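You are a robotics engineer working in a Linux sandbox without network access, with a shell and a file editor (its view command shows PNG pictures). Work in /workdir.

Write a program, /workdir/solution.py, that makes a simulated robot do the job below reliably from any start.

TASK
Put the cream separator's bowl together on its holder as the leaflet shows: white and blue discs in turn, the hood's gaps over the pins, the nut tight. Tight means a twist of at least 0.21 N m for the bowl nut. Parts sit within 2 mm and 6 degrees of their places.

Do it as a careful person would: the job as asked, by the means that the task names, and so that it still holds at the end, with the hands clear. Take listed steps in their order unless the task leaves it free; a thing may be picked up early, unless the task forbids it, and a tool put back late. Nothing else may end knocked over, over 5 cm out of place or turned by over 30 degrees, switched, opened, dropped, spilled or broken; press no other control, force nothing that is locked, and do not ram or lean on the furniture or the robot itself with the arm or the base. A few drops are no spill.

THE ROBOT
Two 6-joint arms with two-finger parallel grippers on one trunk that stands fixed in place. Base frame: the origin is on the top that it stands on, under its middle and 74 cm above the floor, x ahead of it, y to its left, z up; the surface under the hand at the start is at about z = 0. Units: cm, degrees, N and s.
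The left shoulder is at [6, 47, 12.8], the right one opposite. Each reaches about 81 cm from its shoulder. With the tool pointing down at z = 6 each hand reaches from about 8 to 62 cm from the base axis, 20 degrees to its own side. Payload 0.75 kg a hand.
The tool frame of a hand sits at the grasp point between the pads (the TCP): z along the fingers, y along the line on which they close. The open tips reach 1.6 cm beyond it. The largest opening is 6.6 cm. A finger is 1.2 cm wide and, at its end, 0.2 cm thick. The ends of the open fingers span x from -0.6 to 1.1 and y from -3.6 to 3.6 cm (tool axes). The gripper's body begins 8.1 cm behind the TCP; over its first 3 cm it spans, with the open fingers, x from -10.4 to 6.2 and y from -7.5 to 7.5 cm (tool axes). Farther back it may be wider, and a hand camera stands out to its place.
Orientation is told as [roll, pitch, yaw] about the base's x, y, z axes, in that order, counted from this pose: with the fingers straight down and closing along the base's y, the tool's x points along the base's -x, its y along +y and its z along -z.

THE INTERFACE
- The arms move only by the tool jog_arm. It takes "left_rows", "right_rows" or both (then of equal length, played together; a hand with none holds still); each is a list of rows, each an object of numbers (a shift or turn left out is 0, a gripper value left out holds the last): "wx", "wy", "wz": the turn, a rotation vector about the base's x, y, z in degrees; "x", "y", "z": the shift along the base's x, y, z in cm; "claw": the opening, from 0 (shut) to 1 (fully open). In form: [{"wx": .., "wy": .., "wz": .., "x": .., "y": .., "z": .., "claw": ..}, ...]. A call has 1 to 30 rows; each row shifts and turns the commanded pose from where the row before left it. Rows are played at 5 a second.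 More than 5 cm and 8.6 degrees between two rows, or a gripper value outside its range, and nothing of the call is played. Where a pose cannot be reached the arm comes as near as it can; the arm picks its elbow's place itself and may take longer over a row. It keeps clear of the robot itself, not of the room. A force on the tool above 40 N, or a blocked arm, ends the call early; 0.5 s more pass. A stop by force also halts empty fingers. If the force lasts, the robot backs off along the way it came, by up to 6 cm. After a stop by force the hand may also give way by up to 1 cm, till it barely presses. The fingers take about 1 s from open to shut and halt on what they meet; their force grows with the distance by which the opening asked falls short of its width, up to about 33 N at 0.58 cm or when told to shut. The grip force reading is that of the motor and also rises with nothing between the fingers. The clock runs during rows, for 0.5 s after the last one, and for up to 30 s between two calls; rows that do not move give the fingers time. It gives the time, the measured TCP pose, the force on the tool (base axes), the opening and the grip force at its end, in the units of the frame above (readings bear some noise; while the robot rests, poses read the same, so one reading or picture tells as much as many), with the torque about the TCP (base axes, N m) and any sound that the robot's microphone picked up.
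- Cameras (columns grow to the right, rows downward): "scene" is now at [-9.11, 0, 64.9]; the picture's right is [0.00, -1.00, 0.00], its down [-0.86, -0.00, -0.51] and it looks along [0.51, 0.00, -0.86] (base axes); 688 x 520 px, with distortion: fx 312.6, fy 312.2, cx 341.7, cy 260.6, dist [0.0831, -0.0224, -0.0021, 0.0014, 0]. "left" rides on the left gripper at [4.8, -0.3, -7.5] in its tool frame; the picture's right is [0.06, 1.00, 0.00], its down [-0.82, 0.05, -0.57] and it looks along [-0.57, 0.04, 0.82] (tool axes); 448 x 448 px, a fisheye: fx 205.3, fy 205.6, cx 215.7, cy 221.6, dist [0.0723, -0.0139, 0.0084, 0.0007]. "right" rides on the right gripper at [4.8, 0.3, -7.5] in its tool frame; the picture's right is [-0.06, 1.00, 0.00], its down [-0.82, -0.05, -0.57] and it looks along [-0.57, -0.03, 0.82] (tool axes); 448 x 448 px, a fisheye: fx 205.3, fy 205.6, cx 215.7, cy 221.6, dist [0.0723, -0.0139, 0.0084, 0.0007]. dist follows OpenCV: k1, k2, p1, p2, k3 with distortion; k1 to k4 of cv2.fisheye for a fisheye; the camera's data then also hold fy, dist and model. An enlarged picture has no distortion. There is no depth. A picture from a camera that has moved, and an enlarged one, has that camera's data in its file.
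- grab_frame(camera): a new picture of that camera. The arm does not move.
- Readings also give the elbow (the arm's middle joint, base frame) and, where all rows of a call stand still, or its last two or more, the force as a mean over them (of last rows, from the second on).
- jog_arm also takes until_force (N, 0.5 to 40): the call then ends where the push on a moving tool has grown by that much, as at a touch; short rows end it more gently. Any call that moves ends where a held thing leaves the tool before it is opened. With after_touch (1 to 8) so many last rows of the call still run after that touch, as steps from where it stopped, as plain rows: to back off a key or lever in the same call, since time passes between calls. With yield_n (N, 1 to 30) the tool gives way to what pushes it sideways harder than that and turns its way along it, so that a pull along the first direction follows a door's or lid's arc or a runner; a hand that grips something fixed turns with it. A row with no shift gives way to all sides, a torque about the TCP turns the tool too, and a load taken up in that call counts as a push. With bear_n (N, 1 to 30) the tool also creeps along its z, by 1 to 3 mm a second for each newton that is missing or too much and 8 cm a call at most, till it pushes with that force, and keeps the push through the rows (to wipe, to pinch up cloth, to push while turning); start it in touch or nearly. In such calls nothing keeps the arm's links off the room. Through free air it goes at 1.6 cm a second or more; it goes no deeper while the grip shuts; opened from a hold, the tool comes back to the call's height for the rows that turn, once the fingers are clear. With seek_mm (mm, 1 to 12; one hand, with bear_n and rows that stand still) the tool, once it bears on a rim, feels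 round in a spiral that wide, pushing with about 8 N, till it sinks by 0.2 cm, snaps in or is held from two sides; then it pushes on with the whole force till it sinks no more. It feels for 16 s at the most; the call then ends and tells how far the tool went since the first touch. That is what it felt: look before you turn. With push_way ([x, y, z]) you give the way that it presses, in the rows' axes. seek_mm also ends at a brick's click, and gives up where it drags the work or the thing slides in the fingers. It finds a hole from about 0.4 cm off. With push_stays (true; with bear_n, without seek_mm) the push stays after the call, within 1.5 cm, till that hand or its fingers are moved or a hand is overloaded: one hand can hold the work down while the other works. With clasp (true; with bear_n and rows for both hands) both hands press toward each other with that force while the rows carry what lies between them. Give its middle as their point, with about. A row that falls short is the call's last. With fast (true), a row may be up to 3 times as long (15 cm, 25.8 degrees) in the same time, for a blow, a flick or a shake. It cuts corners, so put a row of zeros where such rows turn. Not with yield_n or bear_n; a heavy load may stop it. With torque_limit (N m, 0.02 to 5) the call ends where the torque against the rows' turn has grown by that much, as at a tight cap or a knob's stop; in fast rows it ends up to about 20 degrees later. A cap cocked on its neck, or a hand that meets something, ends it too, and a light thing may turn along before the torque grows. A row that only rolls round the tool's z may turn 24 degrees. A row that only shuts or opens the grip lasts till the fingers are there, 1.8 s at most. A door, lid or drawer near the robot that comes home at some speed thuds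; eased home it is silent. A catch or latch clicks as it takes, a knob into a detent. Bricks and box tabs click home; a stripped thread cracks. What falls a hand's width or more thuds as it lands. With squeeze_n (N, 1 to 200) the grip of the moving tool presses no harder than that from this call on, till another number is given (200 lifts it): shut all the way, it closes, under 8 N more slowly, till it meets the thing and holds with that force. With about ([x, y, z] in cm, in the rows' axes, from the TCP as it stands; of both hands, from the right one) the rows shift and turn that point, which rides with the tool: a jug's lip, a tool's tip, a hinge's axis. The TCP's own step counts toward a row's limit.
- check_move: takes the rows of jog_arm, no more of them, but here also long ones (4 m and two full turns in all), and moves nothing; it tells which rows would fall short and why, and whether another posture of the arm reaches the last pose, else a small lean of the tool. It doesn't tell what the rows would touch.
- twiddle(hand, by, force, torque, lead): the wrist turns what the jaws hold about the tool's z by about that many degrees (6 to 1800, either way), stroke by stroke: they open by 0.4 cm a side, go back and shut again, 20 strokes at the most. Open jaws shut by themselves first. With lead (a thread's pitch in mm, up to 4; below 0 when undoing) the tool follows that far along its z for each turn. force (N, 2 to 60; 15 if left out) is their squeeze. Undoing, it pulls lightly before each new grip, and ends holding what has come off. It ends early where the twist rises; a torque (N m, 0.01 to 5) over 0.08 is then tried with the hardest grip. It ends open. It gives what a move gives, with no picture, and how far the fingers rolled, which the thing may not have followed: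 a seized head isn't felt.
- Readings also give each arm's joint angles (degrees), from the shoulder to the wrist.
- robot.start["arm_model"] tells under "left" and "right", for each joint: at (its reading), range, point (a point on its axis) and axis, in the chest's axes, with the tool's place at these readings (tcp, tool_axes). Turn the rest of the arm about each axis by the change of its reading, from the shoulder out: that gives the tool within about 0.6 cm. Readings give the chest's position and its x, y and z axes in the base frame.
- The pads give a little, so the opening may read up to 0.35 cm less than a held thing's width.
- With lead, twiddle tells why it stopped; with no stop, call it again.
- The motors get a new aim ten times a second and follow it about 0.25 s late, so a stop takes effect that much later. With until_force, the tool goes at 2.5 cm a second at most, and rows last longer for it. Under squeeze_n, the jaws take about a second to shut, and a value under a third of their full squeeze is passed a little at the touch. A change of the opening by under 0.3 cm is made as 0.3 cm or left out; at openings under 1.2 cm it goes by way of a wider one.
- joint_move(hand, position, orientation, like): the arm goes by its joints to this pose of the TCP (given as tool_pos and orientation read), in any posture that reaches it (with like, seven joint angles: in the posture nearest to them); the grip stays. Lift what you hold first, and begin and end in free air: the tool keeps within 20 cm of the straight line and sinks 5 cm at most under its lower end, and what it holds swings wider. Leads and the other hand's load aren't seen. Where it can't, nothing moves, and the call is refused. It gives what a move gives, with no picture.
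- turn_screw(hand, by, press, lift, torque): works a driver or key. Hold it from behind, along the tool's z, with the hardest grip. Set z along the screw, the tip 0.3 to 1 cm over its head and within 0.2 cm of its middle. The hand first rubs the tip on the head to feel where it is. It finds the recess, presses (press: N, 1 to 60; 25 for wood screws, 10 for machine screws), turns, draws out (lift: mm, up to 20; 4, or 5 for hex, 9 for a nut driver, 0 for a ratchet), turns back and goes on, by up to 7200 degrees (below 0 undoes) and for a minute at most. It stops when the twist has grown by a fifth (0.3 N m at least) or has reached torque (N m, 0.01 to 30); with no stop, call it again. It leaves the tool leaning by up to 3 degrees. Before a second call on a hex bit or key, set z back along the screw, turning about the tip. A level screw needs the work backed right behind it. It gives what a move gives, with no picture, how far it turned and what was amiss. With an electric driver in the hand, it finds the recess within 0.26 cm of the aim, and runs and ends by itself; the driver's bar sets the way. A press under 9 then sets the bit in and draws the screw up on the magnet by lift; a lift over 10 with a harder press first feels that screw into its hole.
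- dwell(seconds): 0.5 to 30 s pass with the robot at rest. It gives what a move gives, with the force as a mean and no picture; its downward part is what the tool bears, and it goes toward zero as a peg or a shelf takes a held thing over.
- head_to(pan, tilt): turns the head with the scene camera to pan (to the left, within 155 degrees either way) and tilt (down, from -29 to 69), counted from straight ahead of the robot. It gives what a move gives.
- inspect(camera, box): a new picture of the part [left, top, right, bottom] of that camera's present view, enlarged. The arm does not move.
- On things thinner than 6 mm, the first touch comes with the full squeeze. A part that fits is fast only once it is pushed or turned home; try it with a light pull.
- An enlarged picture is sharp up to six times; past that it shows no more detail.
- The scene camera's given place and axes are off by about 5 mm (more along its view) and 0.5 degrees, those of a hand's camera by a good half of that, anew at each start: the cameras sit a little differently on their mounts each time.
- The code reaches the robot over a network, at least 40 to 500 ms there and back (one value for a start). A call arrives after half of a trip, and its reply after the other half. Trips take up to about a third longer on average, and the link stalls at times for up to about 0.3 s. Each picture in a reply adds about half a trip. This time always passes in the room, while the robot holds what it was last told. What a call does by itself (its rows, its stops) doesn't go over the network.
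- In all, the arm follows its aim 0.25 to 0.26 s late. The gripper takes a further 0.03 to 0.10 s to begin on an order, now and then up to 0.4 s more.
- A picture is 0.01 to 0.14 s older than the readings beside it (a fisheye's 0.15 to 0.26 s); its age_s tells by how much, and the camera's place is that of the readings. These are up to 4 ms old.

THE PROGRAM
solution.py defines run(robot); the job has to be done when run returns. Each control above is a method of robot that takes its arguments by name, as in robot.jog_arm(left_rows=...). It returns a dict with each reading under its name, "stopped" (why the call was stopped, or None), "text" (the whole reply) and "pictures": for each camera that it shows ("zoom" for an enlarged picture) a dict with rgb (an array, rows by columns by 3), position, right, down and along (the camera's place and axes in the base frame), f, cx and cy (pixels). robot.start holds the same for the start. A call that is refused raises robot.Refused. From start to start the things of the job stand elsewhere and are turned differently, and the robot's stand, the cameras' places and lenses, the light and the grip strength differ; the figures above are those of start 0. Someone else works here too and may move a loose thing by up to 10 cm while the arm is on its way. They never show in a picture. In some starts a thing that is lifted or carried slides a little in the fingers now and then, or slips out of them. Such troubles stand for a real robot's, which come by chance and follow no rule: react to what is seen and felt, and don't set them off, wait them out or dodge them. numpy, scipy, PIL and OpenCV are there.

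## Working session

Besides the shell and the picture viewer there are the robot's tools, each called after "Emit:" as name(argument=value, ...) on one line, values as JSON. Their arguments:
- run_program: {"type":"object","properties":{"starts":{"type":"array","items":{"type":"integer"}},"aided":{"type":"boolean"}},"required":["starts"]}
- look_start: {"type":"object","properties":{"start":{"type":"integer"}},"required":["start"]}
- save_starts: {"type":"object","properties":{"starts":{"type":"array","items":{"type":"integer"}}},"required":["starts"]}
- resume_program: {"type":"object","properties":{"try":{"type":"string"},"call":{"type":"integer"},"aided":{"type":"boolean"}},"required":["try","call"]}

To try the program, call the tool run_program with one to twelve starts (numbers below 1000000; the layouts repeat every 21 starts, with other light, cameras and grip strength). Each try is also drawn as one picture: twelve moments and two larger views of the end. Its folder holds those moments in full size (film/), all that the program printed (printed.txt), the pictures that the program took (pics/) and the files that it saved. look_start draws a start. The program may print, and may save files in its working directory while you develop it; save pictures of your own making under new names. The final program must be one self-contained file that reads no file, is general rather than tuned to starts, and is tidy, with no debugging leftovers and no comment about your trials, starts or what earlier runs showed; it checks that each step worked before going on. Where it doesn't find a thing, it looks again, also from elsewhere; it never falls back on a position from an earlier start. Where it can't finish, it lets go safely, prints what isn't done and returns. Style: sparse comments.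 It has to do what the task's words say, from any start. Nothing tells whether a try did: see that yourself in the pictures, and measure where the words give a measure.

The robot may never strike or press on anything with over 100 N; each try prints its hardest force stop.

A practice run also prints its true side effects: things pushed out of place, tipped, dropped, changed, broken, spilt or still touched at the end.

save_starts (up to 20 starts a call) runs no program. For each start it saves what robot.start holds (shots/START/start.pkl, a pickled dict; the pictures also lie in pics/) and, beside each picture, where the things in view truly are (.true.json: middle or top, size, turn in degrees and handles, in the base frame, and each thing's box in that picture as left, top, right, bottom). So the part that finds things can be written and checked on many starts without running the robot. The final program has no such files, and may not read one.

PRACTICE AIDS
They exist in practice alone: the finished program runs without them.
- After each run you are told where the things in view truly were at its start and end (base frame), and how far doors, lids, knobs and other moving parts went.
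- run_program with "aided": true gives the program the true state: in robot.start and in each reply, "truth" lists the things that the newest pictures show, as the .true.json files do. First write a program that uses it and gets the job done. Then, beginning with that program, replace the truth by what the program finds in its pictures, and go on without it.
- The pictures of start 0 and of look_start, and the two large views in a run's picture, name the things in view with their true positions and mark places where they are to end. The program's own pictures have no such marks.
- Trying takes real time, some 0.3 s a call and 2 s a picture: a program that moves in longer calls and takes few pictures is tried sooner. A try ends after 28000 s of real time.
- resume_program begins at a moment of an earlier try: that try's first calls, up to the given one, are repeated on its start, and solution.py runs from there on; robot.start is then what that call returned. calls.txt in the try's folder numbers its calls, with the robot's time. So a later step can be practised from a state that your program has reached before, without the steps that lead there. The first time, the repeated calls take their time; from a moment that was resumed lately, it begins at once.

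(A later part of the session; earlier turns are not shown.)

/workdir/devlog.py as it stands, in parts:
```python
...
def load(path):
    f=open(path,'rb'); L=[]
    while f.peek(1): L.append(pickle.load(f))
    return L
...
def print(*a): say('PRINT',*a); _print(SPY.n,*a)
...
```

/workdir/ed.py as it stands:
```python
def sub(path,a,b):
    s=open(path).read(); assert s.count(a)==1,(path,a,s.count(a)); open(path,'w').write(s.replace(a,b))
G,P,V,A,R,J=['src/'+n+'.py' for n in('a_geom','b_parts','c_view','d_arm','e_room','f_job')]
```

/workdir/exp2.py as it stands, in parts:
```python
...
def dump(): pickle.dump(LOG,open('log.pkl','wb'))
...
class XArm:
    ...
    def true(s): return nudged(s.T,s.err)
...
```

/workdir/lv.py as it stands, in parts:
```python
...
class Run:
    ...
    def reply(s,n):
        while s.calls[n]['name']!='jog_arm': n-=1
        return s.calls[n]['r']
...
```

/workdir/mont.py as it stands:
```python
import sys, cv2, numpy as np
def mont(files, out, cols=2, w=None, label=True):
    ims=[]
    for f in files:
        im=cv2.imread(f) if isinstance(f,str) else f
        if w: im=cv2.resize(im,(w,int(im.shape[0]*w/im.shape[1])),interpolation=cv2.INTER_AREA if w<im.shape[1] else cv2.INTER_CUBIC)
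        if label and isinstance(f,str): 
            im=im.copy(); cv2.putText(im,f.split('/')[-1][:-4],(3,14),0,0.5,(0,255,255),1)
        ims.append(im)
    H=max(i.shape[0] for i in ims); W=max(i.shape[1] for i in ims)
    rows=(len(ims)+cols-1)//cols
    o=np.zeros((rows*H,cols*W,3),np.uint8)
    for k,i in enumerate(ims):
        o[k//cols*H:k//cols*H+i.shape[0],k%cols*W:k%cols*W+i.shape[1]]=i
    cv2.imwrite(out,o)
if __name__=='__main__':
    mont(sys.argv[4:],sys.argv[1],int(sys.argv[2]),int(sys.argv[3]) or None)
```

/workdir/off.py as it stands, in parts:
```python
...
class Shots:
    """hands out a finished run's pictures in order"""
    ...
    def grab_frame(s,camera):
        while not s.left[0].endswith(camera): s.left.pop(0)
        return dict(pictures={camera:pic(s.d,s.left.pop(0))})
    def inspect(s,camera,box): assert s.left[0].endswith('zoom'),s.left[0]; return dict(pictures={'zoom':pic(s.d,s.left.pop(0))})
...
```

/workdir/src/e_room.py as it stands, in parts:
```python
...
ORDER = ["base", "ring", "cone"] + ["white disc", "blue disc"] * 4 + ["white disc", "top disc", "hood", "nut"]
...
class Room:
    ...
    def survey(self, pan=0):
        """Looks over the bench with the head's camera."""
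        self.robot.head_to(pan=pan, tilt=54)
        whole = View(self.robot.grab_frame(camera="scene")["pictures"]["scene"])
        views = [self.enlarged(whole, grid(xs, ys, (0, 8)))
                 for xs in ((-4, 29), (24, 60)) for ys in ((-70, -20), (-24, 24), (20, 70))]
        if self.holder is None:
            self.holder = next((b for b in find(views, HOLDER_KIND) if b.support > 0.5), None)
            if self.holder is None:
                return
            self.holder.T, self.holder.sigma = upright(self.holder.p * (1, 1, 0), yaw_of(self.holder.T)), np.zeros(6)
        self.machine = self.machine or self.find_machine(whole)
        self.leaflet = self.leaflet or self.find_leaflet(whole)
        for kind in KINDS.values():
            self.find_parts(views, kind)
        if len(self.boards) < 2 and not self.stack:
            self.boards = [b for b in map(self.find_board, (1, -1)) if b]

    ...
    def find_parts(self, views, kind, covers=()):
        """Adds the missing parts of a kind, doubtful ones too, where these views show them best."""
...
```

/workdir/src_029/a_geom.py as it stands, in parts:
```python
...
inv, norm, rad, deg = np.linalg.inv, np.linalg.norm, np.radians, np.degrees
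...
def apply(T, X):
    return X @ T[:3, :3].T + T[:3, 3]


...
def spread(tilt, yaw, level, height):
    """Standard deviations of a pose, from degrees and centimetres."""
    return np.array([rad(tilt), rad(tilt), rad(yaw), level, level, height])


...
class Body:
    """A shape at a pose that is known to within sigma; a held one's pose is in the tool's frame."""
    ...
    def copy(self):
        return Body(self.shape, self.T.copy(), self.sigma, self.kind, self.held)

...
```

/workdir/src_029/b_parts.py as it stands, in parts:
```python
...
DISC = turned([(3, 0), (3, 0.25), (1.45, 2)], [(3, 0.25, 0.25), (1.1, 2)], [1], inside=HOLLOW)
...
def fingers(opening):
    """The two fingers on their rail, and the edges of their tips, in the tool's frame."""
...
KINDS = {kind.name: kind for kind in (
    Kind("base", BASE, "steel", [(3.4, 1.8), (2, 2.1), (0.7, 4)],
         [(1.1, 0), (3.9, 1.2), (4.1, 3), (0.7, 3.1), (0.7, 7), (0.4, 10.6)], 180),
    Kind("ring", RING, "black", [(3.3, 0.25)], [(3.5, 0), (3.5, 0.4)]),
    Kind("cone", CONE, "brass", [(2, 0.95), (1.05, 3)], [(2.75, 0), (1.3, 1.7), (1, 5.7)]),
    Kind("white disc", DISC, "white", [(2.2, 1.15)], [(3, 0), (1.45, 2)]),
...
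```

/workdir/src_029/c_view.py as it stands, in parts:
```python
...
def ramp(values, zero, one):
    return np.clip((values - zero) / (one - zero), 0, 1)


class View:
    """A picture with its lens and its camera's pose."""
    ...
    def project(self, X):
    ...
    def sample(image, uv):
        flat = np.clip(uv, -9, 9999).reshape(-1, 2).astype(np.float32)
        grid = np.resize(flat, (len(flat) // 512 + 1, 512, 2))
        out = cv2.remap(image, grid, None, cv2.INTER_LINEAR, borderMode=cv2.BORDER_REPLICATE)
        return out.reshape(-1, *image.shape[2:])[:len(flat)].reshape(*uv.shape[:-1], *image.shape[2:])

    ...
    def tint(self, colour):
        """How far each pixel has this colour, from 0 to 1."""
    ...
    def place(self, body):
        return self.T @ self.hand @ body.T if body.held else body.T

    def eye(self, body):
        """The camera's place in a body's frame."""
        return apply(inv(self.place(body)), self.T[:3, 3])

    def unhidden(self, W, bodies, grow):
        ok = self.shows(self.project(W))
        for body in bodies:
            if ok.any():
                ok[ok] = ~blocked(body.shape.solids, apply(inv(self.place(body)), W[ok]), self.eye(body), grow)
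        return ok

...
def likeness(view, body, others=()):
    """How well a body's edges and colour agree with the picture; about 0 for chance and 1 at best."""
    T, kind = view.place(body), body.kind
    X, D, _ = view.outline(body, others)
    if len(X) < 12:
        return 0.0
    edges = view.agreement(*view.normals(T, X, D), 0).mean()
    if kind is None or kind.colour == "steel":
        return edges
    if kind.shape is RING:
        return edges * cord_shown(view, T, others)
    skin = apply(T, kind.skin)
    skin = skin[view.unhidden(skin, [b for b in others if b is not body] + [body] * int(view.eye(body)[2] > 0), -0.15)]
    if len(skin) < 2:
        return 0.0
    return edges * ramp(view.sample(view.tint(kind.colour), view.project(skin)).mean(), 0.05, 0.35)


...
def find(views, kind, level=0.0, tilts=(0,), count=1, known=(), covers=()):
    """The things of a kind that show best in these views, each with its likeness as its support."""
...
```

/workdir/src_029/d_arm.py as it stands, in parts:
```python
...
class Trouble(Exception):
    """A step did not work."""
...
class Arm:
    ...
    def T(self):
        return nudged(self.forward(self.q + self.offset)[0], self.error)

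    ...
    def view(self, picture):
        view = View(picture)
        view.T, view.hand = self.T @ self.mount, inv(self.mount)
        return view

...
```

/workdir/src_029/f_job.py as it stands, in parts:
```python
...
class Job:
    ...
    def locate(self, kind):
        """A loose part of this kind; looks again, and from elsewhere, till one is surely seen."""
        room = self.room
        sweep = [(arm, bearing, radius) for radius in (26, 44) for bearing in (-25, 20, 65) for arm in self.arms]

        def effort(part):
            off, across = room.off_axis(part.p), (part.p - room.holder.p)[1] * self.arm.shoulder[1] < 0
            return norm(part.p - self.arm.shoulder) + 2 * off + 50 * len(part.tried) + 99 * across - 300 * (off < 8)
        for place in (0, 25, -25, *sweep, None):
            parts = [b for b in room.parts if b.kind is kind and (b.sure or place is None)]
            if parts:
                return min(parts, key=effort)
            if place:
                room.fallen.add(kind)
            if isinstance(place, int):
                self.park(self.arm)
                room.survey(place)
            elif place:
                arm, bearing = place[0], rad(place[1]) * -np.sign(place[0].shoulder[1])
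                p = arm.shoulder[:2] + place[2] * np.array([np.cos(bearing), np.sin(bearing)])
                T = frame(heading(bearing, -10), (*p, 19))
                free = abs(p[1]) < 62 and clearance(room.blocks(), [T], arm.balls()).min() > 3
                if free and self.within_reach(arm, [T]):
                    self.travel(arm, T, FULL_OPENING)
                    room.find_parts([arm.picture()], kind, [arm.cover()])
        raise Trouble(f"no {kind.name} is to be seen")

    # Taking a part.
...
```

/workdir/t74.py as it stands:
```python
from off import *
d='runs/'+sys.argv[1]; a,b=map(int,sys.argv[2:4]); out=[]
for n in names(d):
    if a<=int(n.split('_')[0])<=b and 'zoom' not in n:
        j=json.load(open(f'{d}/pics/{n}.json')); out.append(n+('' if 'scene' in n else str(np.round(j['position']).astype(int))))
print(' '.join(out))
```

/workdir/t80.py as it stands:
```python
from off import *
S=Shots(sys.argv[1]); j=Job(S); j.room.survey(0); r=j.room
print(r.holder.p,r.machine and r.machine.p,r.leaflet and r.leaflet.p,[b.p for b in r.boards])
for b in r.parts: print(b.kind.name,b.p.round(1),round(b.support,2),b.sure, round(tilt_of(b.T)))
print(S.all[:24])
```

View /workdir/pics/a.png

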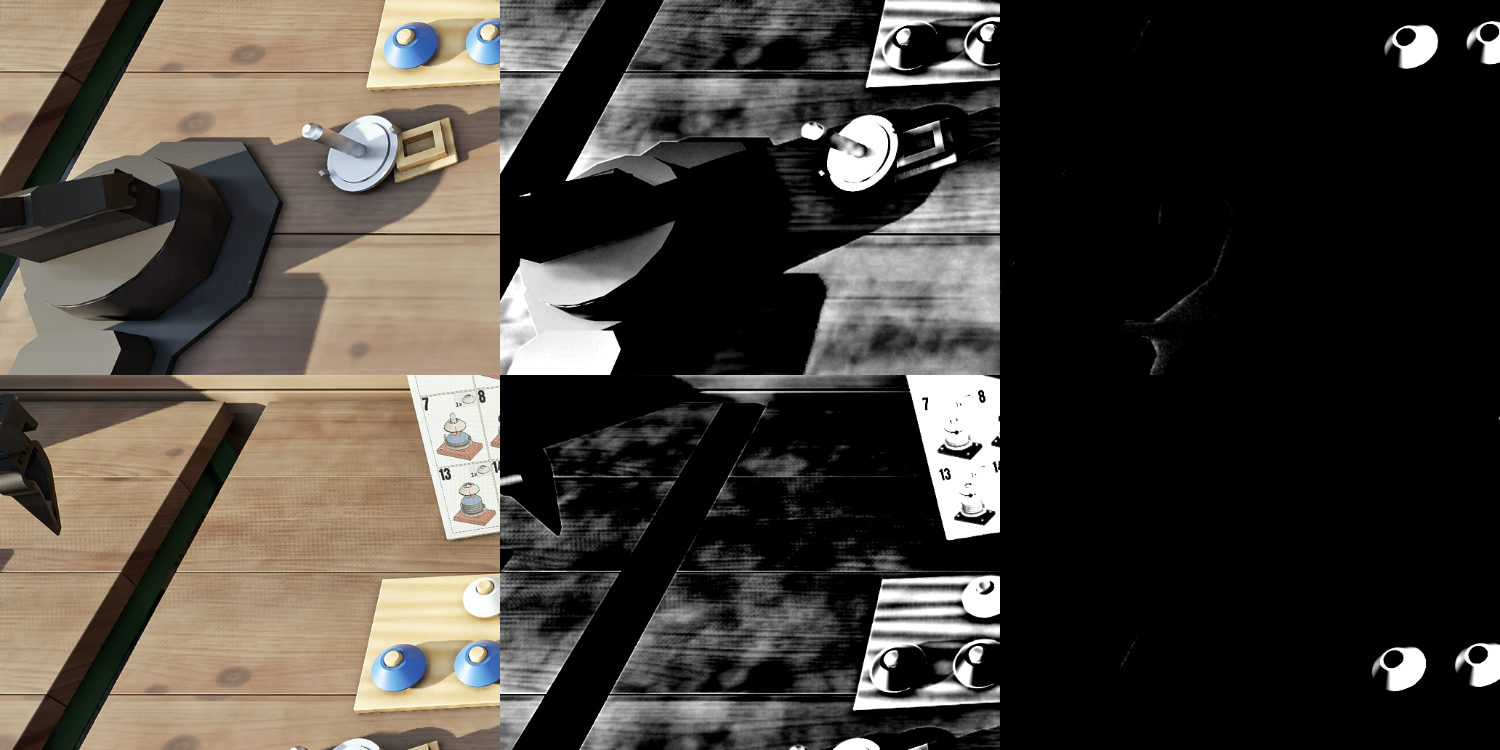

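```bash
cd /workdir && cat cb.py; cat cbv.py | head -30; cat cc.py | head -40; cat lb.py | head -40; ls runs | tr '\n' ' '; du -sh runs
```

```text
from dev import *
import time
D={**pickle.load(open('cal0.pkl','rb')),**pickle.load(open('cal1.pkl','rb'))}
turns=grid(*[span(rad(8),rad(.6))]*2,span(rad(6),rad(2)),[0],[0],[0])
def old(view,marks,cover):
    shift_camera(view,marks,marks+cover,turns,1.5)
    fit(view,marks,spread(3,3,2,2),cover,(8,6,5,4))
    shift_camera(view,marks,marks+cover,shifts(1,.1,.4))
    fit(view,marks,spread(1.5,1.5,1,1),cover)
def orbit(view,steps,p):
    steps=steps.copy(); steps[:,3:]+=np.cross(steps[:,:3],view.T[:3,3]-p); return steps
def new(view,marks,cover):
    holder,*boards=marks; al=marks+cover
    shift_camera(view,[holder],al,grid(*[span(rad(10),rad(.6))]*2,span(rad(8),rad(2)),[0],[0],[0]),1.5)
    shift_camera(view,[holder],al,shifts(1.5,.1,1.5,.5))
    fit(view,[holder],spread(3,3,2,2),cover+boards,(5,4,3,2))
    shift_camera(view,marks,al,orbit(view,grid(*[span(rad(6),rad(.5))]*2,span(rad(4),rad(1)),[0],[0],[0]),holder.p+UP),2.0)
    for b in boards: shift_body(view,b,al,shifts(1.2,.1))
    fit(view,marks,spread(2,2,1,1),cover)
def new2(view,marks,cover):
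    holder,*boards=marks; al=marks+cover
    shift_camera(view,marks,al,turns,2.5)
    shift_camera(view,[holder],al,shifts(2,.1,1.5,.5))
    fit(view,[holder],spread(3,3,2,2),cover+boards,(5,4,3,2))
    shift_camera(view,marks,al,orbit(view,grid(*[span(rad(6),rad(.5))]*2,span(rad(4),rad(1)),[0],[0],[0]),holder.p+UP),2.0)
    for b in boards: shift_body(view,b,al,shifts(1.2,.1))
    fit(view,marks,spread(2,2,1,1),cover)
exec(open('cbv.py').read()) if len(sys.argv)>3 else 0
names=sys.argv[2].split(','); rng=np.random.default_rng(0); res={k:[] for k in names}; t0=time.time()
for n,d in list(D.items())[int(sys.argv[1])::2]:
  for side,(p,T,hand) in d['pics'].items():
    v=View(p); v.hand=hand; cover=[Body(fingers(6.6)[0],np.eye(4),held=True)]; out=[]
    for trial in range(3):
        e=rng.normal(size=6)*spread(1.5,1.5,.7,.5)*(trial>0); sc=1+rng.normal()*.015*(trial>0)
        for k in names:
            v.T=nudged(T,e); marks=[Body(HOLDER,d['holder'].copy(),spread(0,1,0,0))]+[Body(board(s),frame(B[:3,:3],d['holder'][:3,3]+(B[:3,3]-d['holder'][:3,3])*sc),spread(0,1.5,.3,0)) for s,B in d['boards']]
            globals()[k](v,marks,cover); ok=all(b.support>.6 for b in marks if b.seen>30)
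            out.append((k,trial,sum(b.support*b.seen for b in marks)/sum(b.seen for b in marks),ok,inv(marks[0].T)@v.T,[(round(float(b.support),2),int(b.seen)) for b in marks]))
    ref=max(out,key=lambda o:o[2])
    for k,trial,sup,ok,C,S in out:
        g=gap(C,ref[4]); res[k].append((n,trial,ok,deg(norm(g[:3])),sup))
        if k!='old' and (not ok or deg(norm(g[:3]))>1): print(n,side,k,trial,ok,'%.1f'%deg(norm(g[:3])),S,ref[5],flush=True)
for k in names:
    r=np.array(res[k]); print(k,len(r),'rejected',(r[:,2]==0).sum(),'unperturbed',(r[r[:,1]==0,2]==0).sum(),'accepted wrong',((r[:,2]==1)&(r[:,3]>1)).sum(),np.percentile(r[r[:,2]==1,3],[50,90,99]),time.time()-t0)
def real(view,marks,cover): place_camera(view,marks[0],marks[1:],cover)
from off import *
import lv,dev
part=int(sys.argv[1]); runs={}
for d in sorted(glob.glob('runs/0[12][0-9]_start*')):
    run=d[5:]; n=int(run.split('start')[1])
    if n not in runs and int(run[:3]) in(16,17,20,22,25,26): runs[n]=run
out={}
for n,run in list(runs.items())[part::2]:
    if not os.path.exists(f'shots/{n}/start.pkl'):
        os.makedirs(f'shots/{n}',exist_ok=True); f=open(f'runs/{run}/log.pkl','rb'); pickle.dump(lv.unpack(pickle.load(f)['r']),open(f'shots/{n}/start.pkl','wb'))
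    try:
        S=Shots(run); j=Job(S); r=j.room; r.survey(0); P={}
        for arm in j.arms:
            name=[k for k in S.all[3:] if k.endswith(arm.side)][0]; pose_at(S,arm,name)
            P[arm.side]=(pic(S.d,name),arm.T@arm.mount,inv(arm.mount))
        out[n]=dict(run=run,holder=r.holder.T,boards=[(np.sign(b.p[1]-r.holder.p[1]),b.T) for b in r.boards],pics=P,machine=r.machine and r.machine.T,leaflet=r.leaflet and r.leaflet.T,parts=[(b.kind.name,b.T,b.support,b.sure) for b in r.parts])
        print(n,len(r.boards),[(b.kind.name,round(b.support,2)) for b in r.parts if not b.sure],flush=True)
    except Exception as e: print(n,repr(e))
pickle.dump(out,open(f'cal{part}.pkl','wb'))
from dev import *
import time
D=[o for o in pickle.load(open('lc.pkl','rb')) if o['name']==sys.argv[1]][::int(sys.argv[3])]
def old(view,part,others):
    fit(view,[part],None,others,(6,4)); turn_body(view,part,others,span(min(rad(90),part.kind.period/2),rad(1))); fit(view,[part],None,others,(4,3,2,2))
def wide(view,part,others):
    fit(view,[part],None,others,(20,14,10,6)); turn_body(view,part,others,span(min(rad(90),part.kind.period/2),rad(1))); fit(view,[part],None,others,(6,4,3,2))
def wider(view,part,others):
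    fit(view,[part],None,others,(30,24,18,12,8,6)); turn_body(view,part,others,span(min(rad(90),part.kind.period/2),rad(1))); fit(view,[part],None,others,(6,4,3,2))
def scaled(view,part,others):
    z=view.f[0]/205
    fit(view,[part],None,others,np.round(np.array((4,3,2,1.5,1,1))*z+1)); turn_body(view,part,others,span(min(rad(90),part.kind.period/2),rad(1))); fit(view,[part],None,others,(4,3,2,2))
names=sys.argv[2].split(','); res={k:[] for k in names}; rng=np.random.default_rng(0); t0=time.time()
for o in D:
    v=View(dict(o['pic'],rgb=cv2.imdecode(o['pic']['rgb'],1))); v.T=o['cam']; v.hand=o['hand']; k=KINDS[o['name']]; c=[Body(fingers(o['opening'])[0],np.eye(4),held=True)]; out=[]
    for trial in range(4):
        e=rng.normal(size=6)*(spread(4,4,.04,.15) if k.name=='nut' else spread(1,10,.05,.15))*(trial>0); top=apply(o['T'],k.middle); ray=unit(top-v.T[:3,3]); e[3:]=e[5]*ray+np.r_[e[3:5],0]-np.cross(e[:3],top-o['T'][:3,3])
        for name in names:
            b=Body(k.shape,nudged(o['T'],e),spread(2,3,.6,.5),k); globals()[name](v,b,c); out.append((name,b.support,b.T))
    best=max(out,key=lambda r:r[1])
    for name,s,T in out: res[name].append((s,best[1],abs(deg(wrap(yaw_of(T)-yaw_of(best[2]),k.period))),deg(np.arccos(min(T[:3,2]@best[2][:3,2],1)))))
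for k in names:
    r=np.array(res[k]); print(k,len(r),'low',(r[:,0]<r[:,1]-.2).sum(),'yaw>4',(r[:,2]>4).sum(),'tilt>3',(r[:,3]>3).sum(),np.percentile(r[:,0],[5,25,50]))
print(time.time()-t0)
002_start1 003_start0 004_start0 005_start0 006_start4 007_start0 007_start4 008_start0 008_start4 009_start0 009_start4 010_start0 011_start10 011_start11 011_start15 011_start16 011_start17 011_start18 011_start2 011_start3 011_start5 011_start6 011_start7 011_start9 012_start0 013_start0 014_start0 014_start11 014_start3 014_start9 015_start3 016_start21 016_start23 016_start24 016_start25 016_start28 016_start30 016_start31 016_start32 016_start36 016_start37 016_start38 016_start39 017_start25 017_start32 017_start37 017_start38 017_start42 017_start44 017_start45 017_start49 017_start51 017_start52 017_start56 017_start57 018_start37 018_start38 018_start43 018_start45 018_start47 018_start48 018_start49 018_start52 018_start56 018_start57 019_start37 019_start38 019_start47 019_start48 019_start52 019_start57 020_start58 020_start59 020_start60 020_start61 020_start63 020_start64 020_start65 020_start66 020_start67 020_start68 020_start69 020_start70 021_start58 021_start69 021_start70 021_start71 021_start72 021_start73 021_start74 021_start75 021_start76 021_start77 021_start78 021_start79 022_start100 022_start73 022_start74 022_start79 022_start94 022_start95 023_start79 024_start79 025_start101 025_start105 025_start115 025_start116 025_start121 025_start86 025_start87 025_start89 025_start91 025_start93 025_start97 025_start99 026_start20 026_start211 026_start213 026_start214 026_start216 026_start218 026_start220 026_start221 026_start222 026_start224 026_start228 026_start229 028_start20 028_start221 028_start228 028_start229 028_start317 028_start318 028_start322 028_start324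 028_start325 028_start330 028_start331 028_start332 029_start420 029_start422 029_start423 029_start427 029_start429 029_start430 029_start431 029_start435 029_start436 029_start437 029_start439 029_start440 18G	runs
```

```bash
cd /workdir && export OMP_NUM_THREADS=1 && ls shots | tr '\n' ' '; cat dev.py | head -40; cat lc.py; cat devlog.py | head -70
```

```text
0 1 10 100 101 105 11 115 116 12 121 13 14 15 16 17 18 19 2 20 21 211 213 214 216 218 220 221 222 224 228 229 23 24 25 28 3 30 31 32 36 37 38 39 4 42 422 427 435 44 440 45 49 5 51 52 56 57 58 59 6 60 61 63 64 65 66 67 68 69 7 70 73 74 79 8 86 87 89 9 91 93 94 95 97 99 import glob,pickle,json,sys
for _f in sorted(glob.glob('/workdir/src/[a-f]_*.py')): exec(compile(open(_f).read(),_f,'exec'))
from mont import mont
np.set_printoptions(precision=2,suppress=True,linewidth=170)
def draw(v,bodies,cover=(),z=2,gamma=.8,crop=None):
    im=cv2.resize((255*(v.rgb[...,::-1]/255.)**gamma).astype(np.uint8),None,fx=z,fy=z,interpolation=cv2.INTER_CUBIC)
    al=[]
    for b in bodies:
        X,D,E=v.outline(b,[*bodies,*cover])
        if not len(X): continue
        uv=v.project(apply(v.place(b),X)); al.append(uv)
        for u in uv: cv2.circle(im,tuple(np.round(((u+.5)*z-.5)*8).astype(int)),6,(255,0,255) if b.held else (0,255,0),-1,cv2.LINE_AA,3)
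    if crop is not None:
        c=(v.project(np.array(crop[0],float))*z).astype(int); h=crop[1]
        im=cv2.getRectSubPix(im,(2*h,2*h),(float(c[0]),float(c[1])))
    return im
def ori(o): return Rotation.from_euler('xyz',o,degrees=True).as_matrix()@np.diag([-1.,1,-1])
def shapefit(make,p0,obs,sig,reaches=(5,4,3,3,2,2,2),free=None):
    """obs: list of (view, fn(shape)->(bodies, index of body, camera sigma, cover))"""
    p=np.array(p0,float)
    for reach in reaches:
        A=np.diag(1/np.array(sig)**2); B=-A@(p-p0)
        for v,bodies,idx,cam,cover in obs:
            for i in idx: bodies[i].shape=make(p)
            fit(v,bodies,cam,cover,(reach,reach))
            for i in idx:
                b=bodies[i]; T=v.place(b); eye=apply(inv(T),v.T[:3,3])
                X,D,E=v.outline(b,[*bodies,*cover])
                if len(X)<5: continue
                uv,n=v.normals(T,X,D); off,st=v.crossings(uv,n,reach)
                w=np.minimum(st,1.5)**.7*(st>.12)/(1+(off/(.4*reach))**2)**2; k=np.arange(len(X)),w.argmax(1); off,w=off[k],w[k]
                J=[]
                for j in range(len(p)):
                    s=make(p+1e-3*np.eye(len(p))[j]); s.solids=[]
                    X1,_,E1=s.edges(eye,v.f[0]); d=norm(X[:,None]-X1[None],axis=2)+9*(E[:,None]!=E1[None]); X1=X1[d.argmin(1)]
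                    J.append(np.where(d.min(1)<.01,((v.project(apply(T,X1))-uv)*n).sum(1)*1e3,0))
                J=np.array(J).T
                if free is not None:
                    W=apply(T,X); g=np.stack([((v.project(W+e)-uv)*n).sum(1) for e in np.eye(3)*1e-3],1)*1e3
                    K=np.c_[np.cross(W-T[:3,3],g),g][:,free]; J=J-K@np.linalg.lstsq(K*np.sqrt(w)[:,None],J*np.sqrt(w)[:,None],rcond=1e-6)[0]
from lv import *
out=[]
for d in sorted(glob.glob('runs/02[0-8]_start*')):
    if not os.path.exists(d+'/log.txt'): continue
    ns=[(int(l.split()[0]),l.split()[4]) for l in open(d+'/log.txt') if ' sight 2.5 ' in l and l.split()[4] in('nut','base','hood')]
    if not ns: continue
    R=Run(d[5:])
    for n,name in ns:
        if R.calls[n]['name']!='inspect' or n not in R.fits: continue
        f=R.fits[n][-1]; side=R.calls[n]['k']['camera']
        out.append(dict(run=d[5:],n=n,name=name,pic=R.calls[n]['r']['pictures']['zoom'],cam=f['cam'],hand=f['hand'],T=f['bodies'][0][1],sup=f['bodies'][0][3],opening=R.reply(n)[side+'_opening']))
pickle.dump(out,open('lc.pkl','wb'))
for k in('nut','base','hood'): s=np.array([o['sup'] for o in out if o['name']==k]); print(k,len(s),np.percentile(s,[5,10,25,50,75]))


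# ---- development only
import pickle,time,sys,os,traceback
cv2.setNumThreads(1)
LOG=[]; TXT=[]; LASTL=[]
np.set_printoptions(precision=2,suppress=True,linewidth=170)
OUT=open('log.pkl','wb')
def log(tag,**k):
    pickle.dump(dict(tag=tag,**k),OUT)
    if tag=='fit': LOG.append(dict(tag=tag,**k))
def load(path):
    f=open(path,'rb'); L=[]
    while f.peek(1): L.append(pickle.load(f))
    return L
def say(*a): TXT.append(f'{SPY.n} {SPY.t:.0f}s '+' '.join(map(str,a)))
_print=print
def print(*a): say('PRINT',*a); _print(SPY.n,*a)
def pack(r):
    return dict(r,pictures={k:dict(p,rgb=cv2.imencode('.png',p['rgb'])[1]) for k,p in (r.get('pictures') or {}).items()})
def unpack(r):
    return dict(r,pictures={k:dict(p,rgb=cv2.imdecode(p['rgb'],1)) for k,p in r['pictures'].items()})
class Spy:
    def __init__(s,robot,replay=None):
        s.robot=robot; s.start=robot.start; s.Refused=robot.Refused; s.old=[]
        if replay:
            L=load(f'/workdir/runs/{replay[0]}/log.pkl'); s.start=unpack(L[0]['r']); s.old=[l for l in L if l['tag']=='call' and l['n']<=replay[1]]
        s.truth=s.start.get('truth'); s.n=0; s.t=0; log('start',r=pack(s.start))
    def __getattr__(s,name):
        f=getattr(s.robot,name)
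        def g(**k):
            if s.n<len(s.old):
                assert s.old[s.n]['name']==name,(s.n,name); r=unpack(s.old[s.n]['r'])
            else: r=f(**k)
            s.n+=1; s.t=r.get('t',s.t)
            if r.get('pictures'):
                s.truth=r.get('truth')
                for p in r['pictures'].values(): p['n']=s.n
            if name=='check_move' and 'short' in r['text']: say('CHECK',r['text'][:260])
            if name=='jog_arm':
                extra=[l for l in r['text'].split('\n') if not any(l.startswith(w) for w in ('t:','left_','right_','chest','head pan','left joints','right joints'))]
                if extra: say('TEXT',extra)
            log('call',name=name,k=k,r=pack(r),n=s.n); return r
        return g
_vinit=View.__init__
def vinit(s,p): _vinit(s,p); s.n=p.get('n',0)
View.__init__=vinit
def label(b): return b.kind.name if b.kind else 'holder' if b.shape is HOLDER else 'leaflet' if b.shape is LEAFLET else 'board' if len(b.shape.solids)==6 else '?'
_fit=fit
def fit(view,bodies,*a,**k):
    r=_fit(view,bodies,*a,**k)
    log('fit',n=view.n,cam=view.T.copy(),hand=view.hand,bodies=[(label(b),b.T.copy(),b.held,b.support,b.seen) for b in bodies]); return r
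TN={'base':('bowl base',5.3),'cone':('distributor cone',2.85),'hood':('bowl hood',3.6),'nut':('bowl nut',.65),'ring':('sealing ring',.2),'white disc':('white disc',1),'blue disc':('blue disc',1),'top disc':('red top disc',1.7)}
def tell(b,T):
    name,h=TN[b.kind.name]; c=apply(T,UP*h); txt=f'{b.kind.name} s{b.support:.2f} L{getattr(b,"L",0):.2f} {T[:3,3]} y{deg(yaw_of(T)):.0f} t{tilt_of(T):.1f}'
    ts=[t for t in SPY.truth or [] if t['name']==name]
    if ts:
        t=min(ts,key=lambda t:norm(c-t['centre'])); txt+=f" true {t['centre']} err {c-t['centre']} y{t['yaw']:.0f} t{t['tilt']}"
    return txt
_like=likeness
def likeness(v,b,o=()):
    b.L=_like(v,b,o); LASTL.append(b.L); return b.L
def around(cls,name,after):
    f=getattr(cls,name)
    def g(s,*a,**k):
        r=None
        try: r=f(s,*a,**k); return r
        finally:
            try: after(s,r,*a,**k)
            except Exception as e: say('logerr',name,repr(e))
```

Emit:
save_starts(starts=[420,423,429,430,431,436,437,439])

```text
shots/420: start.pkl, pics/000_scene.true.json, pics/000_right.true.json, pics/000_left.true.json
shots/423: start.pkl, pics/000_scene.true.json, pics/000_right.true.json, pics/000_left.true.json
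shots/429: start.pkl, pics/000_scene.true.json, pics/000_right.true.json, pics/000_left.true.json
shots/430: start.pkl, pics/000_scene.true.json, pics/000_right.true.json, pics/000_left.true.json
shots/431: start.pkl, pics/000_scene.true.json, pics/000_right.true.json, pics/000_left.true.json
shots/436: start.pkl, pics/000_scene.true.json, pics/000_right.true.json, pics/000_left.true.json
shots/437: start.pkl, pics/000_scene.true.json, pics/000_right.true.json, pics/000_left.true.json
shots/439: start.pkl, pics/000_scene.true.json, pics/000_right.true.json, pics/000_left.true.json
```

```bash
cd /workdir && export OMP_NUM_THREADS=1 && cat lv.py | head -30; grep -m6 -E "disc" runs/028_start324/log.txt | cut -c1-220; cat > t82.py <<'E'
from lv import *
import os
out=[]
for d in sorted(glob.glob('runs/02[0-8]_start*'))[int(sys.argv[1])::2]:
    if not os.path.exists(d+'/log.txt'): continue
    R=Run(d[5:])
    for n,fs in R.fits.items():
        if n not in R.calls or R.calls[n]['name']!='grab_frame' or R.calls[n]['k']['camera']=='scene': continue
        fs=[f for f in fs if len(f['bodies'])==1 and f['bodies'][0][0] in('white disc','blue disc')]
        if not fs: continue
        f=fs[-1]; name,T,held,sup,seen=f['bodies'][0]; side=R.calls[n]['k']['camera']
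        if sup<.6: continue
        p=R.calls[n]['r']['pictures'][side]; v=View(dict(p,rgb=cv2.imdecode(p['rgb'],1))); v.T=f['cam']; v.hand=f['hand']
        b=Body(DISC,T,kind=KINDS[name],held=held); c=[Body(fingers(R.reply(n)[side+'_opening'])[0],np.eye(4),held=True)]
        skin=apply(v.place(b),b.kind.skin); skin=skin[v.unhidden(skin,c+[b],-.15)]
        if len(skin)<2: continue
        out.append((d[5:],n,name,held,v.place(b)[2,3],len(skin),*[v.sample(v.tint(k),v.project(skin)).mean() for k in('white','blue')]))
pickle.dump(out,open(f'dc{sys.argv[1]}.pkl','wb')); print(len(out))
E
timeout 550 python3 t82.py 0 & timeout 550 python3 t82.py 1; wait
```

```text
from dev import *
import os
def unpack(r): return dict(r,pictures={k:dict(p,rgb=cv2.imdecode(p['rgb'],1)) for k,p in r['pictures'].items()})
def load(path):
    f=open(path,'rb'); L=[]
    while f.peek(1): L.append(pickle.load(f))
    return L[0] if len(L)==1 else L
class Run:
    def __init__(s,run):
        s.L=load(f'runs/{run}/log.pkl'); s.calls={l['n']:l for l in s.L if l['tag']=='call'}
        s.fits={}
        for l in s.L:
            if l['tag']=='fit': s.fits.setdefault(l['n'],[]).append(l)
    def reply(s,n):
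        while s.calls[n]['name']!='jog_arm': n-=1
        return s.calls[n]['r']
    def pic(s,n):
        while not s.calls[n]['r']['pictures']: n-=1
        return n
    def get(s,n):
        n=s.pic(n); r=unpack(s.calls[n]['r']); v=View(list(r['pictures'].values())[0]); v.n=n; v.truth=r.get('truth'); B={}; side=s.calls[n]['k']['camera']
        for f in s.fits.get(n,[]):
            v.T=f['cam'].copy(); v.hand=f['hand']
            for i,(name,T,held,*_) in enumerate(f['bodies']):
                k=KINDS.get(name); sh=k.shape if k else HOLDER if name=='holder' else board(1 if i==1 else -1) if name=='board' else None
                if sh: B[name,i,len(f['bodies'])]=Body(sh,T.copy(),kind=k,held=held)
        cov=[Body(fingers(s.reply(n)[side+'_opening'])[0],np.eye(4),held=True)] if side!='scene' else []
        return v,list(B.values()),cov
def out(ims,cols):
    if os.path.exists('pics/a.png'): os.remove('pics/a.png')
111 249s grip white disc right twist 31 lean 20
114 260s sight 2.5 white disc s0.99 L0.92 [24.75  1.78  2.24] y-0 t0.3 true [24.6, 2.0, 3.0] err [ 0.14 -0.21  0.24] y-102 t0
115 260s grip white disc right twist 31 lean 20
118 266s sight 0.8 white disc s0.73 L0.74 [24.78  1.79  2.21] y-0 t0.5 true [24.6, 2.0, 3.0] err [ 0.18 -0.2   0.21] y-102 t0
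123 273s picked 5.96 ('white disc s0.71 L0.71 [24.59  1.78  6.07] y-0 t0.3 true [24.4, 2.0, 6.9] err [ 0.19 -0.22  0.17] y-102 t0', array([ 0.26, -0.01,  1.21]))
125 279s watch#125 seen 512 sup 0.82 jump 0.3 [ 0.13 -0.06 -0.12] | held white disc s0.74 L0.74 [ 21.55 -10.26  13.4 ] y-33 t1.1 true [21.5, -10.0, 14.5] err [ 0.03 -0.26 -0.1 ] y-135 t1
1988
2165
```

```bash
cd /workdir && export OMP_NUM_THREADS=1 && cat > t83.py <<'E'
from dev import *
O=pickle.load(open('dc0.pkl','rb'))+pickle.load(open('dc1.pkl','rb'))
for name in('white disc','blue disc'):
    for held in(0,1):
        r=np.array([o[5:] for o in O if o[2]==name and o[3]==held]); w,b=r[:,1],r[:,2]
        P=lambda x:np.percentile(x,[0,.2,1,5,50,95,99,99.8,100])
        print(name,held,len(r),'\n w',P(w),'\n b',P(b),'\n w-b',P(w-b))
for o in sorted([o for o in O if o[2][0]=='w'],key=lambda o:o[6]-o[7])[:14]: print(o)
for o in sorted([o for o in O if o[2][0]=='b'],key=lambda o:o[7]-o[6])[:14]: print(o)
E
python3 t83.py
cat > t84.py <<'E'
from off import *
runs={}
for d in sorted(glob.glob('runs/0[12][0-9]_start*')):
    run=d[5:]; n=int(run.split('start')[1])
    if int(run[:3]) in(16,17,20,22,25,26,28,29) and os.path.exists(f'shots/{n}/start.pkl'): runs.setdefault(n,run)
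out=[]
for n,run in list(runs.items())[int(sys.argv[1])::2]:
    try:
        S=Shots(run); S.grab_frame('scene'); views=[View(S.inspect(0,0)['pictures']['zoom']) for _ in range(6)]
    except Exception as e: print(n,repr(e)); continue
    F=[b for k in('blue disc','white disc','top disc') for b in find(views,KINDS[k],2,(0,),7) if b.support>.6]; B=[]
    for b in F:
        if all(norm((b.p-c.p)[:2])>2.5 for c in B): B.append(b)
    for b in B:
        rows=[]
        for v in views:
            c=Body(DISC,b.T.copy(),spread(.3,3,.3,.15),KINDS['white disc'])
            skin=apply(c.T,c.kind.skin); skin=skin[v.unhidden(skin,[c],-.15)]
            if len(skin)>1: rows.append((len(skin),*[v.sample(v.tint(k),v.project(skin)).mean() for k in('white','blue','red')]))
        out.append((n,b.kind.name,b.p,b.support,rows))
pickle.dump(out,open(f'ds{sys.argv[1]}.pkl','wb')); print(len(out))
E
timeout 560 python3 t84.py 0 & timeout 560 python3 t84.py 1; wait
```

```text
white disc 0 755 
 w [0.   0.23 0.55 0.63 0.86 0.98 1.   1.   1.  ] 
 b [0. 0. 0. 0. 0. 0. 0. 0. 0.] 
 w-b [0.   0.23 0.55 0.63 0.86 0.98 1.   1.   1.  ]
white disc 1 1527 
 w [0.27 0.33 0.37 0.53 0.8  0.97 0.99 1.   1.  ] 
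 b [0.   0.   0.   0.   0.   0.   0.   0.01 0.02] 
 w-b [0.27 0.33 0.37 0.53 0.8  0.97 0.99 1.   1.  ]
blue disc 0 621 
 w [0.   0.   0.   0.   0.2  0.38 0.42 0.5  0.54] 
 b [0.31 0.43 0.47 0.55 0.71 0.83 0.87 0.92 0.96] 
 w-b [-0.95 -0.87 -0.83 -0.79 -0.52 -0.19 -0.06  0.06  0.11]
blue disc 1 1250 
 w [0.   0.   0.   0.04 0.15 0.28 0.35 0.42 0.43] 
 b [0.47 0.5  0.56 0.59 0.74 0.85 0.92 0.99 1.  ] 
 w-b [-1.   -0.99 -0.9  -0.78 -0.58 -0.35 -0.23 -0.12 -0.1 ]
('020_start66', 416, 'white disc', False, np.float64(3.6694673537394373), 4, np.float32(0.0), np.float32(0.0))
('021_start79', 810, 'white disc', False, np.float64(3.212156794856394), 5, np.float32(0.0), np.float32(0.0))
('028_start20', 405, 'white disc', True, np.float64(6.0042971645492305), 9, np.float32(0.27395692), np.float32(0.0))
('028_start330', 355, 'white disc', True, np.float64(13.388470204052169), 9, np.float32(0.30264574), np.float32(0.0))
('028_start20', 470, 'white disc', True, np.float64(5.858178337047761), 9, np.float32(0.32789853), np.float32(0.0))
('028_start330', 420, 'white disc', True, np.float64(12.326364957697605), 9, np.float32(0.33411038), np.float32(0.0))
('028_start20', 412, 'white disc', True, np.float64(7.938358423459984), 9, np.float32(0.335693), np.float32(0.0))
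('028_start20', 480, 'white disc', True, np.float64(7.992922372739907), 9, np.float32(0.33874556), np.float32(0.0))
('028_start20', 477, 'white disc', True, np.float64(7.808752973264575), 9, np.float32(0.34511596), np.float32(0.0))
('028_start20', 411, 'white disc', True, np.float64(7.9649476217478945), 9, np.float32(0.34701574), np.float32(0.0))
('028_start20', 421, 'white disc', True, np.float64(6.384550246644117), 9, np.float32(0.35059217), np.float32(0.0))
('028_start20', 419, 'white disc', True, np.float64(7.834277828798858), 9, np.float32(0.3511654), np.float32(0.0))
('028_start20', 483, 'white disc', True, np.float64(7.932853725627464), 9, np.float32(0.35212287), np.float32(0.0))
('028_start20', 476, 'white disc', True, np.float64(7.873409908151483), 9, np.float32(0.35327685), np.float32(0.0))
('028_start330', 175, 'blue disc', False, np.float64(1.5373673127361505), 12, np.float32(0.537219), np.float32(0.42962265))
('022_start79', 178, 'blue disc', False, np.float64(4.068352686376975), 12, np.float32(0.37745547), np.float32(0.312627))
('024_start79', 365, 'blue disc', False, np.float64(0.5324907648564302), 12, np.float32(0.5030501), np.float32(0.4640398))
('022_start79', 336, 'blue disc', False, np.float64(0.5102619701277643), 12, np.float32(0.489127), np.float32(0.4811864))
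('028_start330', 179, 'blue disc', False, np.float64(1.5682150864181998), 9, np.float32(0.44486338), np.float32(0.4517463))
('028_start330', 245, 'blue disc', False, np.float64(1.365056760915352), 12, np.float32(0.40959683), np.float32(0.4349035))
('022_start94', 210, 'blue disc', False, np.float64(1.7596047551011114), 12, np.float32(0.4265997), np.float32(0.4797647))
('028_start332', 139, 'blue disc', False, np.float64(1.8164356683531941), 12, np.float32(0.43125102), np.float32(0.5045522))
('028_start20', 287, 'blue disc', False, np.float64(1.4065274110432493), 12, np.float32(0.3443071), np.float32(0.43891373))
('021_start78', 266, 'blue disc', True, np.float64(13.247358014292857), 12, np.float32(0.40897214), np.float32(0.5040762))
('028_start20', 217, 'blue disc', False, np.float64(1.5118246852479567), 12, np.float32(0.4051937), np.float32(0.5056376))
('021_start78', 270, 'blue disc', True, np.float64(12.484826509052574), 12, np.float32(0.39659408), np.float32(0.5049313))
('022_start94', 162, 'blue disc', False, np.float64(1.730717944751824), 12, np.float32(0.4085648), np.float32(0.5234726))
('024_start79', 298, 'blue disc', False, np.float64(2.2124384366745113), 12, np.float32(0.4117931), np.float32(0.52868503))
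370
370
```

```bash
cd /workdir && export OMP_NUM_THREADS=1 && cat > t85.py <<'E'
from dev import *
O=pickle.load(open('ds0.pkl','rb'))+pickle.load(open('ds1.pkl','rb'))
from collections import Counter
print(Counter(tuple(sorted(Counter(o[1] for o in O if o[0]==n).items())) for n in {o[0] for o in O}))
P=lambda x:np.percentile(x,[0,.5,2,5,50,95,98,99.5,100])
for name in('white disc','blue disc','top disc'):
    for lo,hi in((2,6),(7,12)):
        r=np.array([x for o in O if o[1]==name for x in o[4] if lo<=x[0]<=hi]); print(name,lo,hi,len(r),'\n w',P(r[:,1]),'\n b',P(r[:,2]),'\n r',P(r[:,3]))
for o in O:
    if o[1]=='white disc' and max(x[2]+x[3] for x in o[4])>.05: print(o)
E
python3 t85.py
```

```text
Counter({(('blue disc', 4), ('top disc', 1), ('white disc', 5)): 74})
white disc 2 6 99 
 w [0.99 0.99 1.   1.   1.   1.   1.   1.   1.  ] 
 b [0. 0. 0. 0. 0. 0. 0. 0. 0.] 
 r [0. 0. 0. 0. 0. 0. 0. 0. 0.]
white disc 7 12 962 
 w [0.85 0.93 0.96 0.97 1.   1.   1.   1.   1.  ] 
 b [0. 0. 0. 0. 0. 0. 0. 0. 0.] 
 r [0. 0. 0. 0. 0. 0. 0. 0. 0.]
blue disc 2 6 135 
 w [0.   0.   0.   0.   0.03 0.25 0.33 0.33 0.33] 
 b [0.59 0.6  0.66 0.73 0.92 1.   1.   1.   1.  ] 
 r [0. 0. 0. 0. 0. 0. 0. 0. 0.]
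blue disc 7 12 803 
 w [0.   0.   0.   0.02 0.18 0.35 0.4  0.47 0.62] 
 b [0.36 0.48 0.56 0.62 0.79 0.96 0.99 1.   1.  ] 
 r [0. 0. 0. 0. 0. 0. 0. 0. 0.]
top disc 2 6 40 
 w [0.   0.   0.   0.   0.   0.   0.04 0.16 0.2 ] 
 b [0. 0. 0. 0. 0. 0. 0. 0. 0.] 
 r [0.17 0.26 0.51 0.66 1.   1.   1.   1.   1.  ]
top disc 7 12 209 
 w [0.   0.   0.   0.   0.   0.04 0.08 0.17 0.25] 
 b [0. 0. 0. 0. 0. 0. 0. 0. 0.] 
 r [0.49 0.68 0.79 0.82 0.98 1.   1.   1.   1.  ]
```

```bash
cd /workdir && export OMP_NUM_THREADS=1 && python3 - <<'E'
from ed import *
sub(V,"""    return edges * ramp(view.sample(view.tint(kind.colour), view.project(skin)).mean(), 0.05, 0.35)
""","""    share, blue = (view.sample(view.tint(colour), view.project(skin)).mean() for colour in (kind.colour, "blue"))
    # Glare on a blue disc is white, too.
    return edges * ramp(share - 2 * blue * (kind.colour == "white"), 0.05, 0.35)
""")
sub(R,"""        for kind in KINDS.values():
            self.find_parts(views, kind)
""","""        for name in dict.fromkeys(ORDER[len(self.stack):]):
            self.find_parts(views, KINDS[name])
""")
sub(J,"""        raise Trouble(f"no {kind.name} is to be seen")
""","""        for part in room.parts:
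            part.sure = False
        raise Trouble(f"no {kind.name} is to be seen")
""")
E
python3 t80.py 029_start422; python3 - <<'E'
import json,glob
for n in (427,28,49,70,7,91):
    for f in glob.glob(f'shots/{n}/pics/000_*.true.json'):
        for t in json.load(open(f))['things']:
            if t['name'] in('bowl rest','bowl base'): print(n,f[-16:],{k:v for k,v in t.items() if k in('name','centre','yaw','tilt','size')})
E
python3 t74.py 029_start427 1 70 | fold -w 200
```

```text
[26.   -5.33  0.  ] [ 61.89 -51.52   0.  ] [52.32  5.38  0.42] [array([31.64, 17.9 ,  0.  ]), array([ 24.  , -28.03,   0.  ])]
base [14.3 28.9  0.8] 0.76 True 12
ring [ 26.9 -52.9   1.6] 0.85 True 0
cone [12.7  7.9  0.3] 0.83 True 0
white disc [ 19.4 -28.3   2.5] 0.93 True 1
white disc [ 18.9 -19.    2.5] 0.92 True 0
white disc [36.7  8.9  2.6] 0.91 True 0
white disc [27.5  8.4  2.7] 0.9 True 0
white disc [36.2 18.1  2.6] 0.89 True 0
blue disc [ 28.2 -18.6   2.4] 0.93 True 0
blue disc [ 19.9 -37.6   2.4] 0.92 True 0
blue disc [27.1 17.7  2.4] 0.9 True 0
blue disc [26.6 27.   2.2] 0.9 True 0
top disc [ 28.8 -28.    2.1] 0.79 True 0
hood [ 40.1 -25.7   0.9] 0.76 True 0
nut [ 42.4 -43.5   0.1] 0.84 True 0
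['000_scene', '000_left', '000_right', '003_right', '006_left', '008_scene', '009_zoom', '010_zoom', '011_zoom', '012_zoom', '013_zoom', '014_zoom', '015_zoom', '019_right', '020_right', '027_left', '028_left', '033_left', '034_zoom', '039_left', '044_left', '045_zoom', '048_left', '049_zoom']
427 _scene.true.json {'name': 'bowl base', 'centre': [21.9, 47.4, 5.5], 'size': [8.2, 7.6, 10.6], 'yaw': -24.0, 'tilt': 11}
427 _right.true.json {'name': 'bowl base', 'centre': [21.9, 47.4, 5.5], 'size': [8.2, 7.6, 10.6], 'yaw': -24.0, 'tilt': 11}
427 0_left.true.json {'name': 'bowl base', 'centre': [21.9, 47.4, 5.5], 'size': [8.2, 7.6, 10.6], 'yaw': -24.0, 'tilt': 11}
7 _scene.true.json {'name': 'bowl base', 'centre': [21.9, 47.4, 5.5], 'size': [8.2, 7.6, 10.6], 'yaw': -24.0, 'tilt': 11}
7 _right.true.json {'name': 'bowl base', 'centre': [21.9, 47.4, 5.5], 'size': [8.2, 7.6, 10.6], 'yaw': -24.0, 'tilt': 11}
7 0_left.true.json {'name': 'bowl base', 'centre': [21.9, 47.4, 5.5], 'size': [8.2, 7.6, 10.6], 'yaw': -24.0, 'tilt': 11}
002_right[ 24 -53  32] 005_left[24 53 32] 007_scene 018_right[24 -6 19] 019_right[24 -6 19] 026_left[24  7 19] 027_left[24  7 19] 032_left[16 46 21] 038_left[14 51 20] 046_left[16 50 12] 053_left[16 5
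0 16] 058_left[27  5 18] 065_left[26  5 17] 070_left[26  6 17]
```

View /workdir/runs/029_start427/film.png

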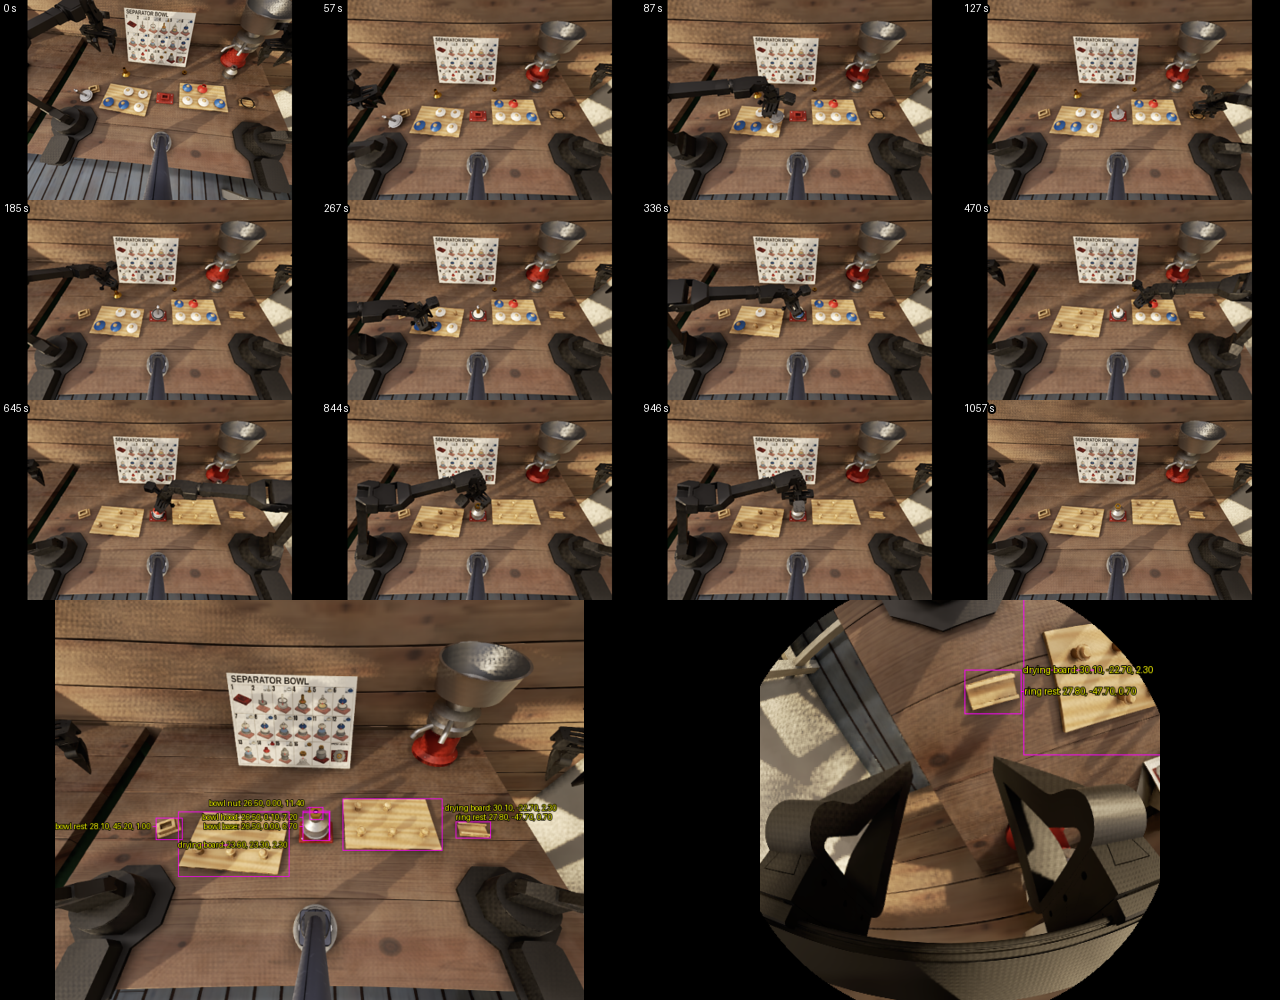

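```bash
cd /workdir && ls runs/029_start427/film | head -20 && python3 - <<'E'
import cv2,glob,numpy as np
fs=sorted(glob.glob('runs/029_start427/film/*'))
ims=[]
for f in [fs[0],fs[1],fs[2],fs[-1]]:
    im=cv2.imread(f); print(f,im.shape); h,w=im.shape[:2]; ims.append(cv2.resize(im[int(h*.35):int(h*.7),int(w*.08):int(w*.38)],None,fx=2.2,fy=2.2,interpolation=cv2.INTER_CUBIC))
cv2.imwrite('pics/a.png',np.vstack([np.hstack(ims[:2]),np.hstack(ims[2:])]))
E
```

```text
00_0s.png
01_57s.png
02_87s.png
03_127s.png
04_185s.png
05_267s.png
06_336s.png
07_470s.png
08_645s.png
09_844s.png
10_946s.png
11_1057s.png
runs/029_start427/film/00_0s.png (400, 640, 3)
runs/029_start427/film/01_57s.png (400, 640, 3)
runs/029_start427/film/02_87s.png (400, 640, 3)
runs/029_start427/film/11_1057s.png (400, 640, 3)
```

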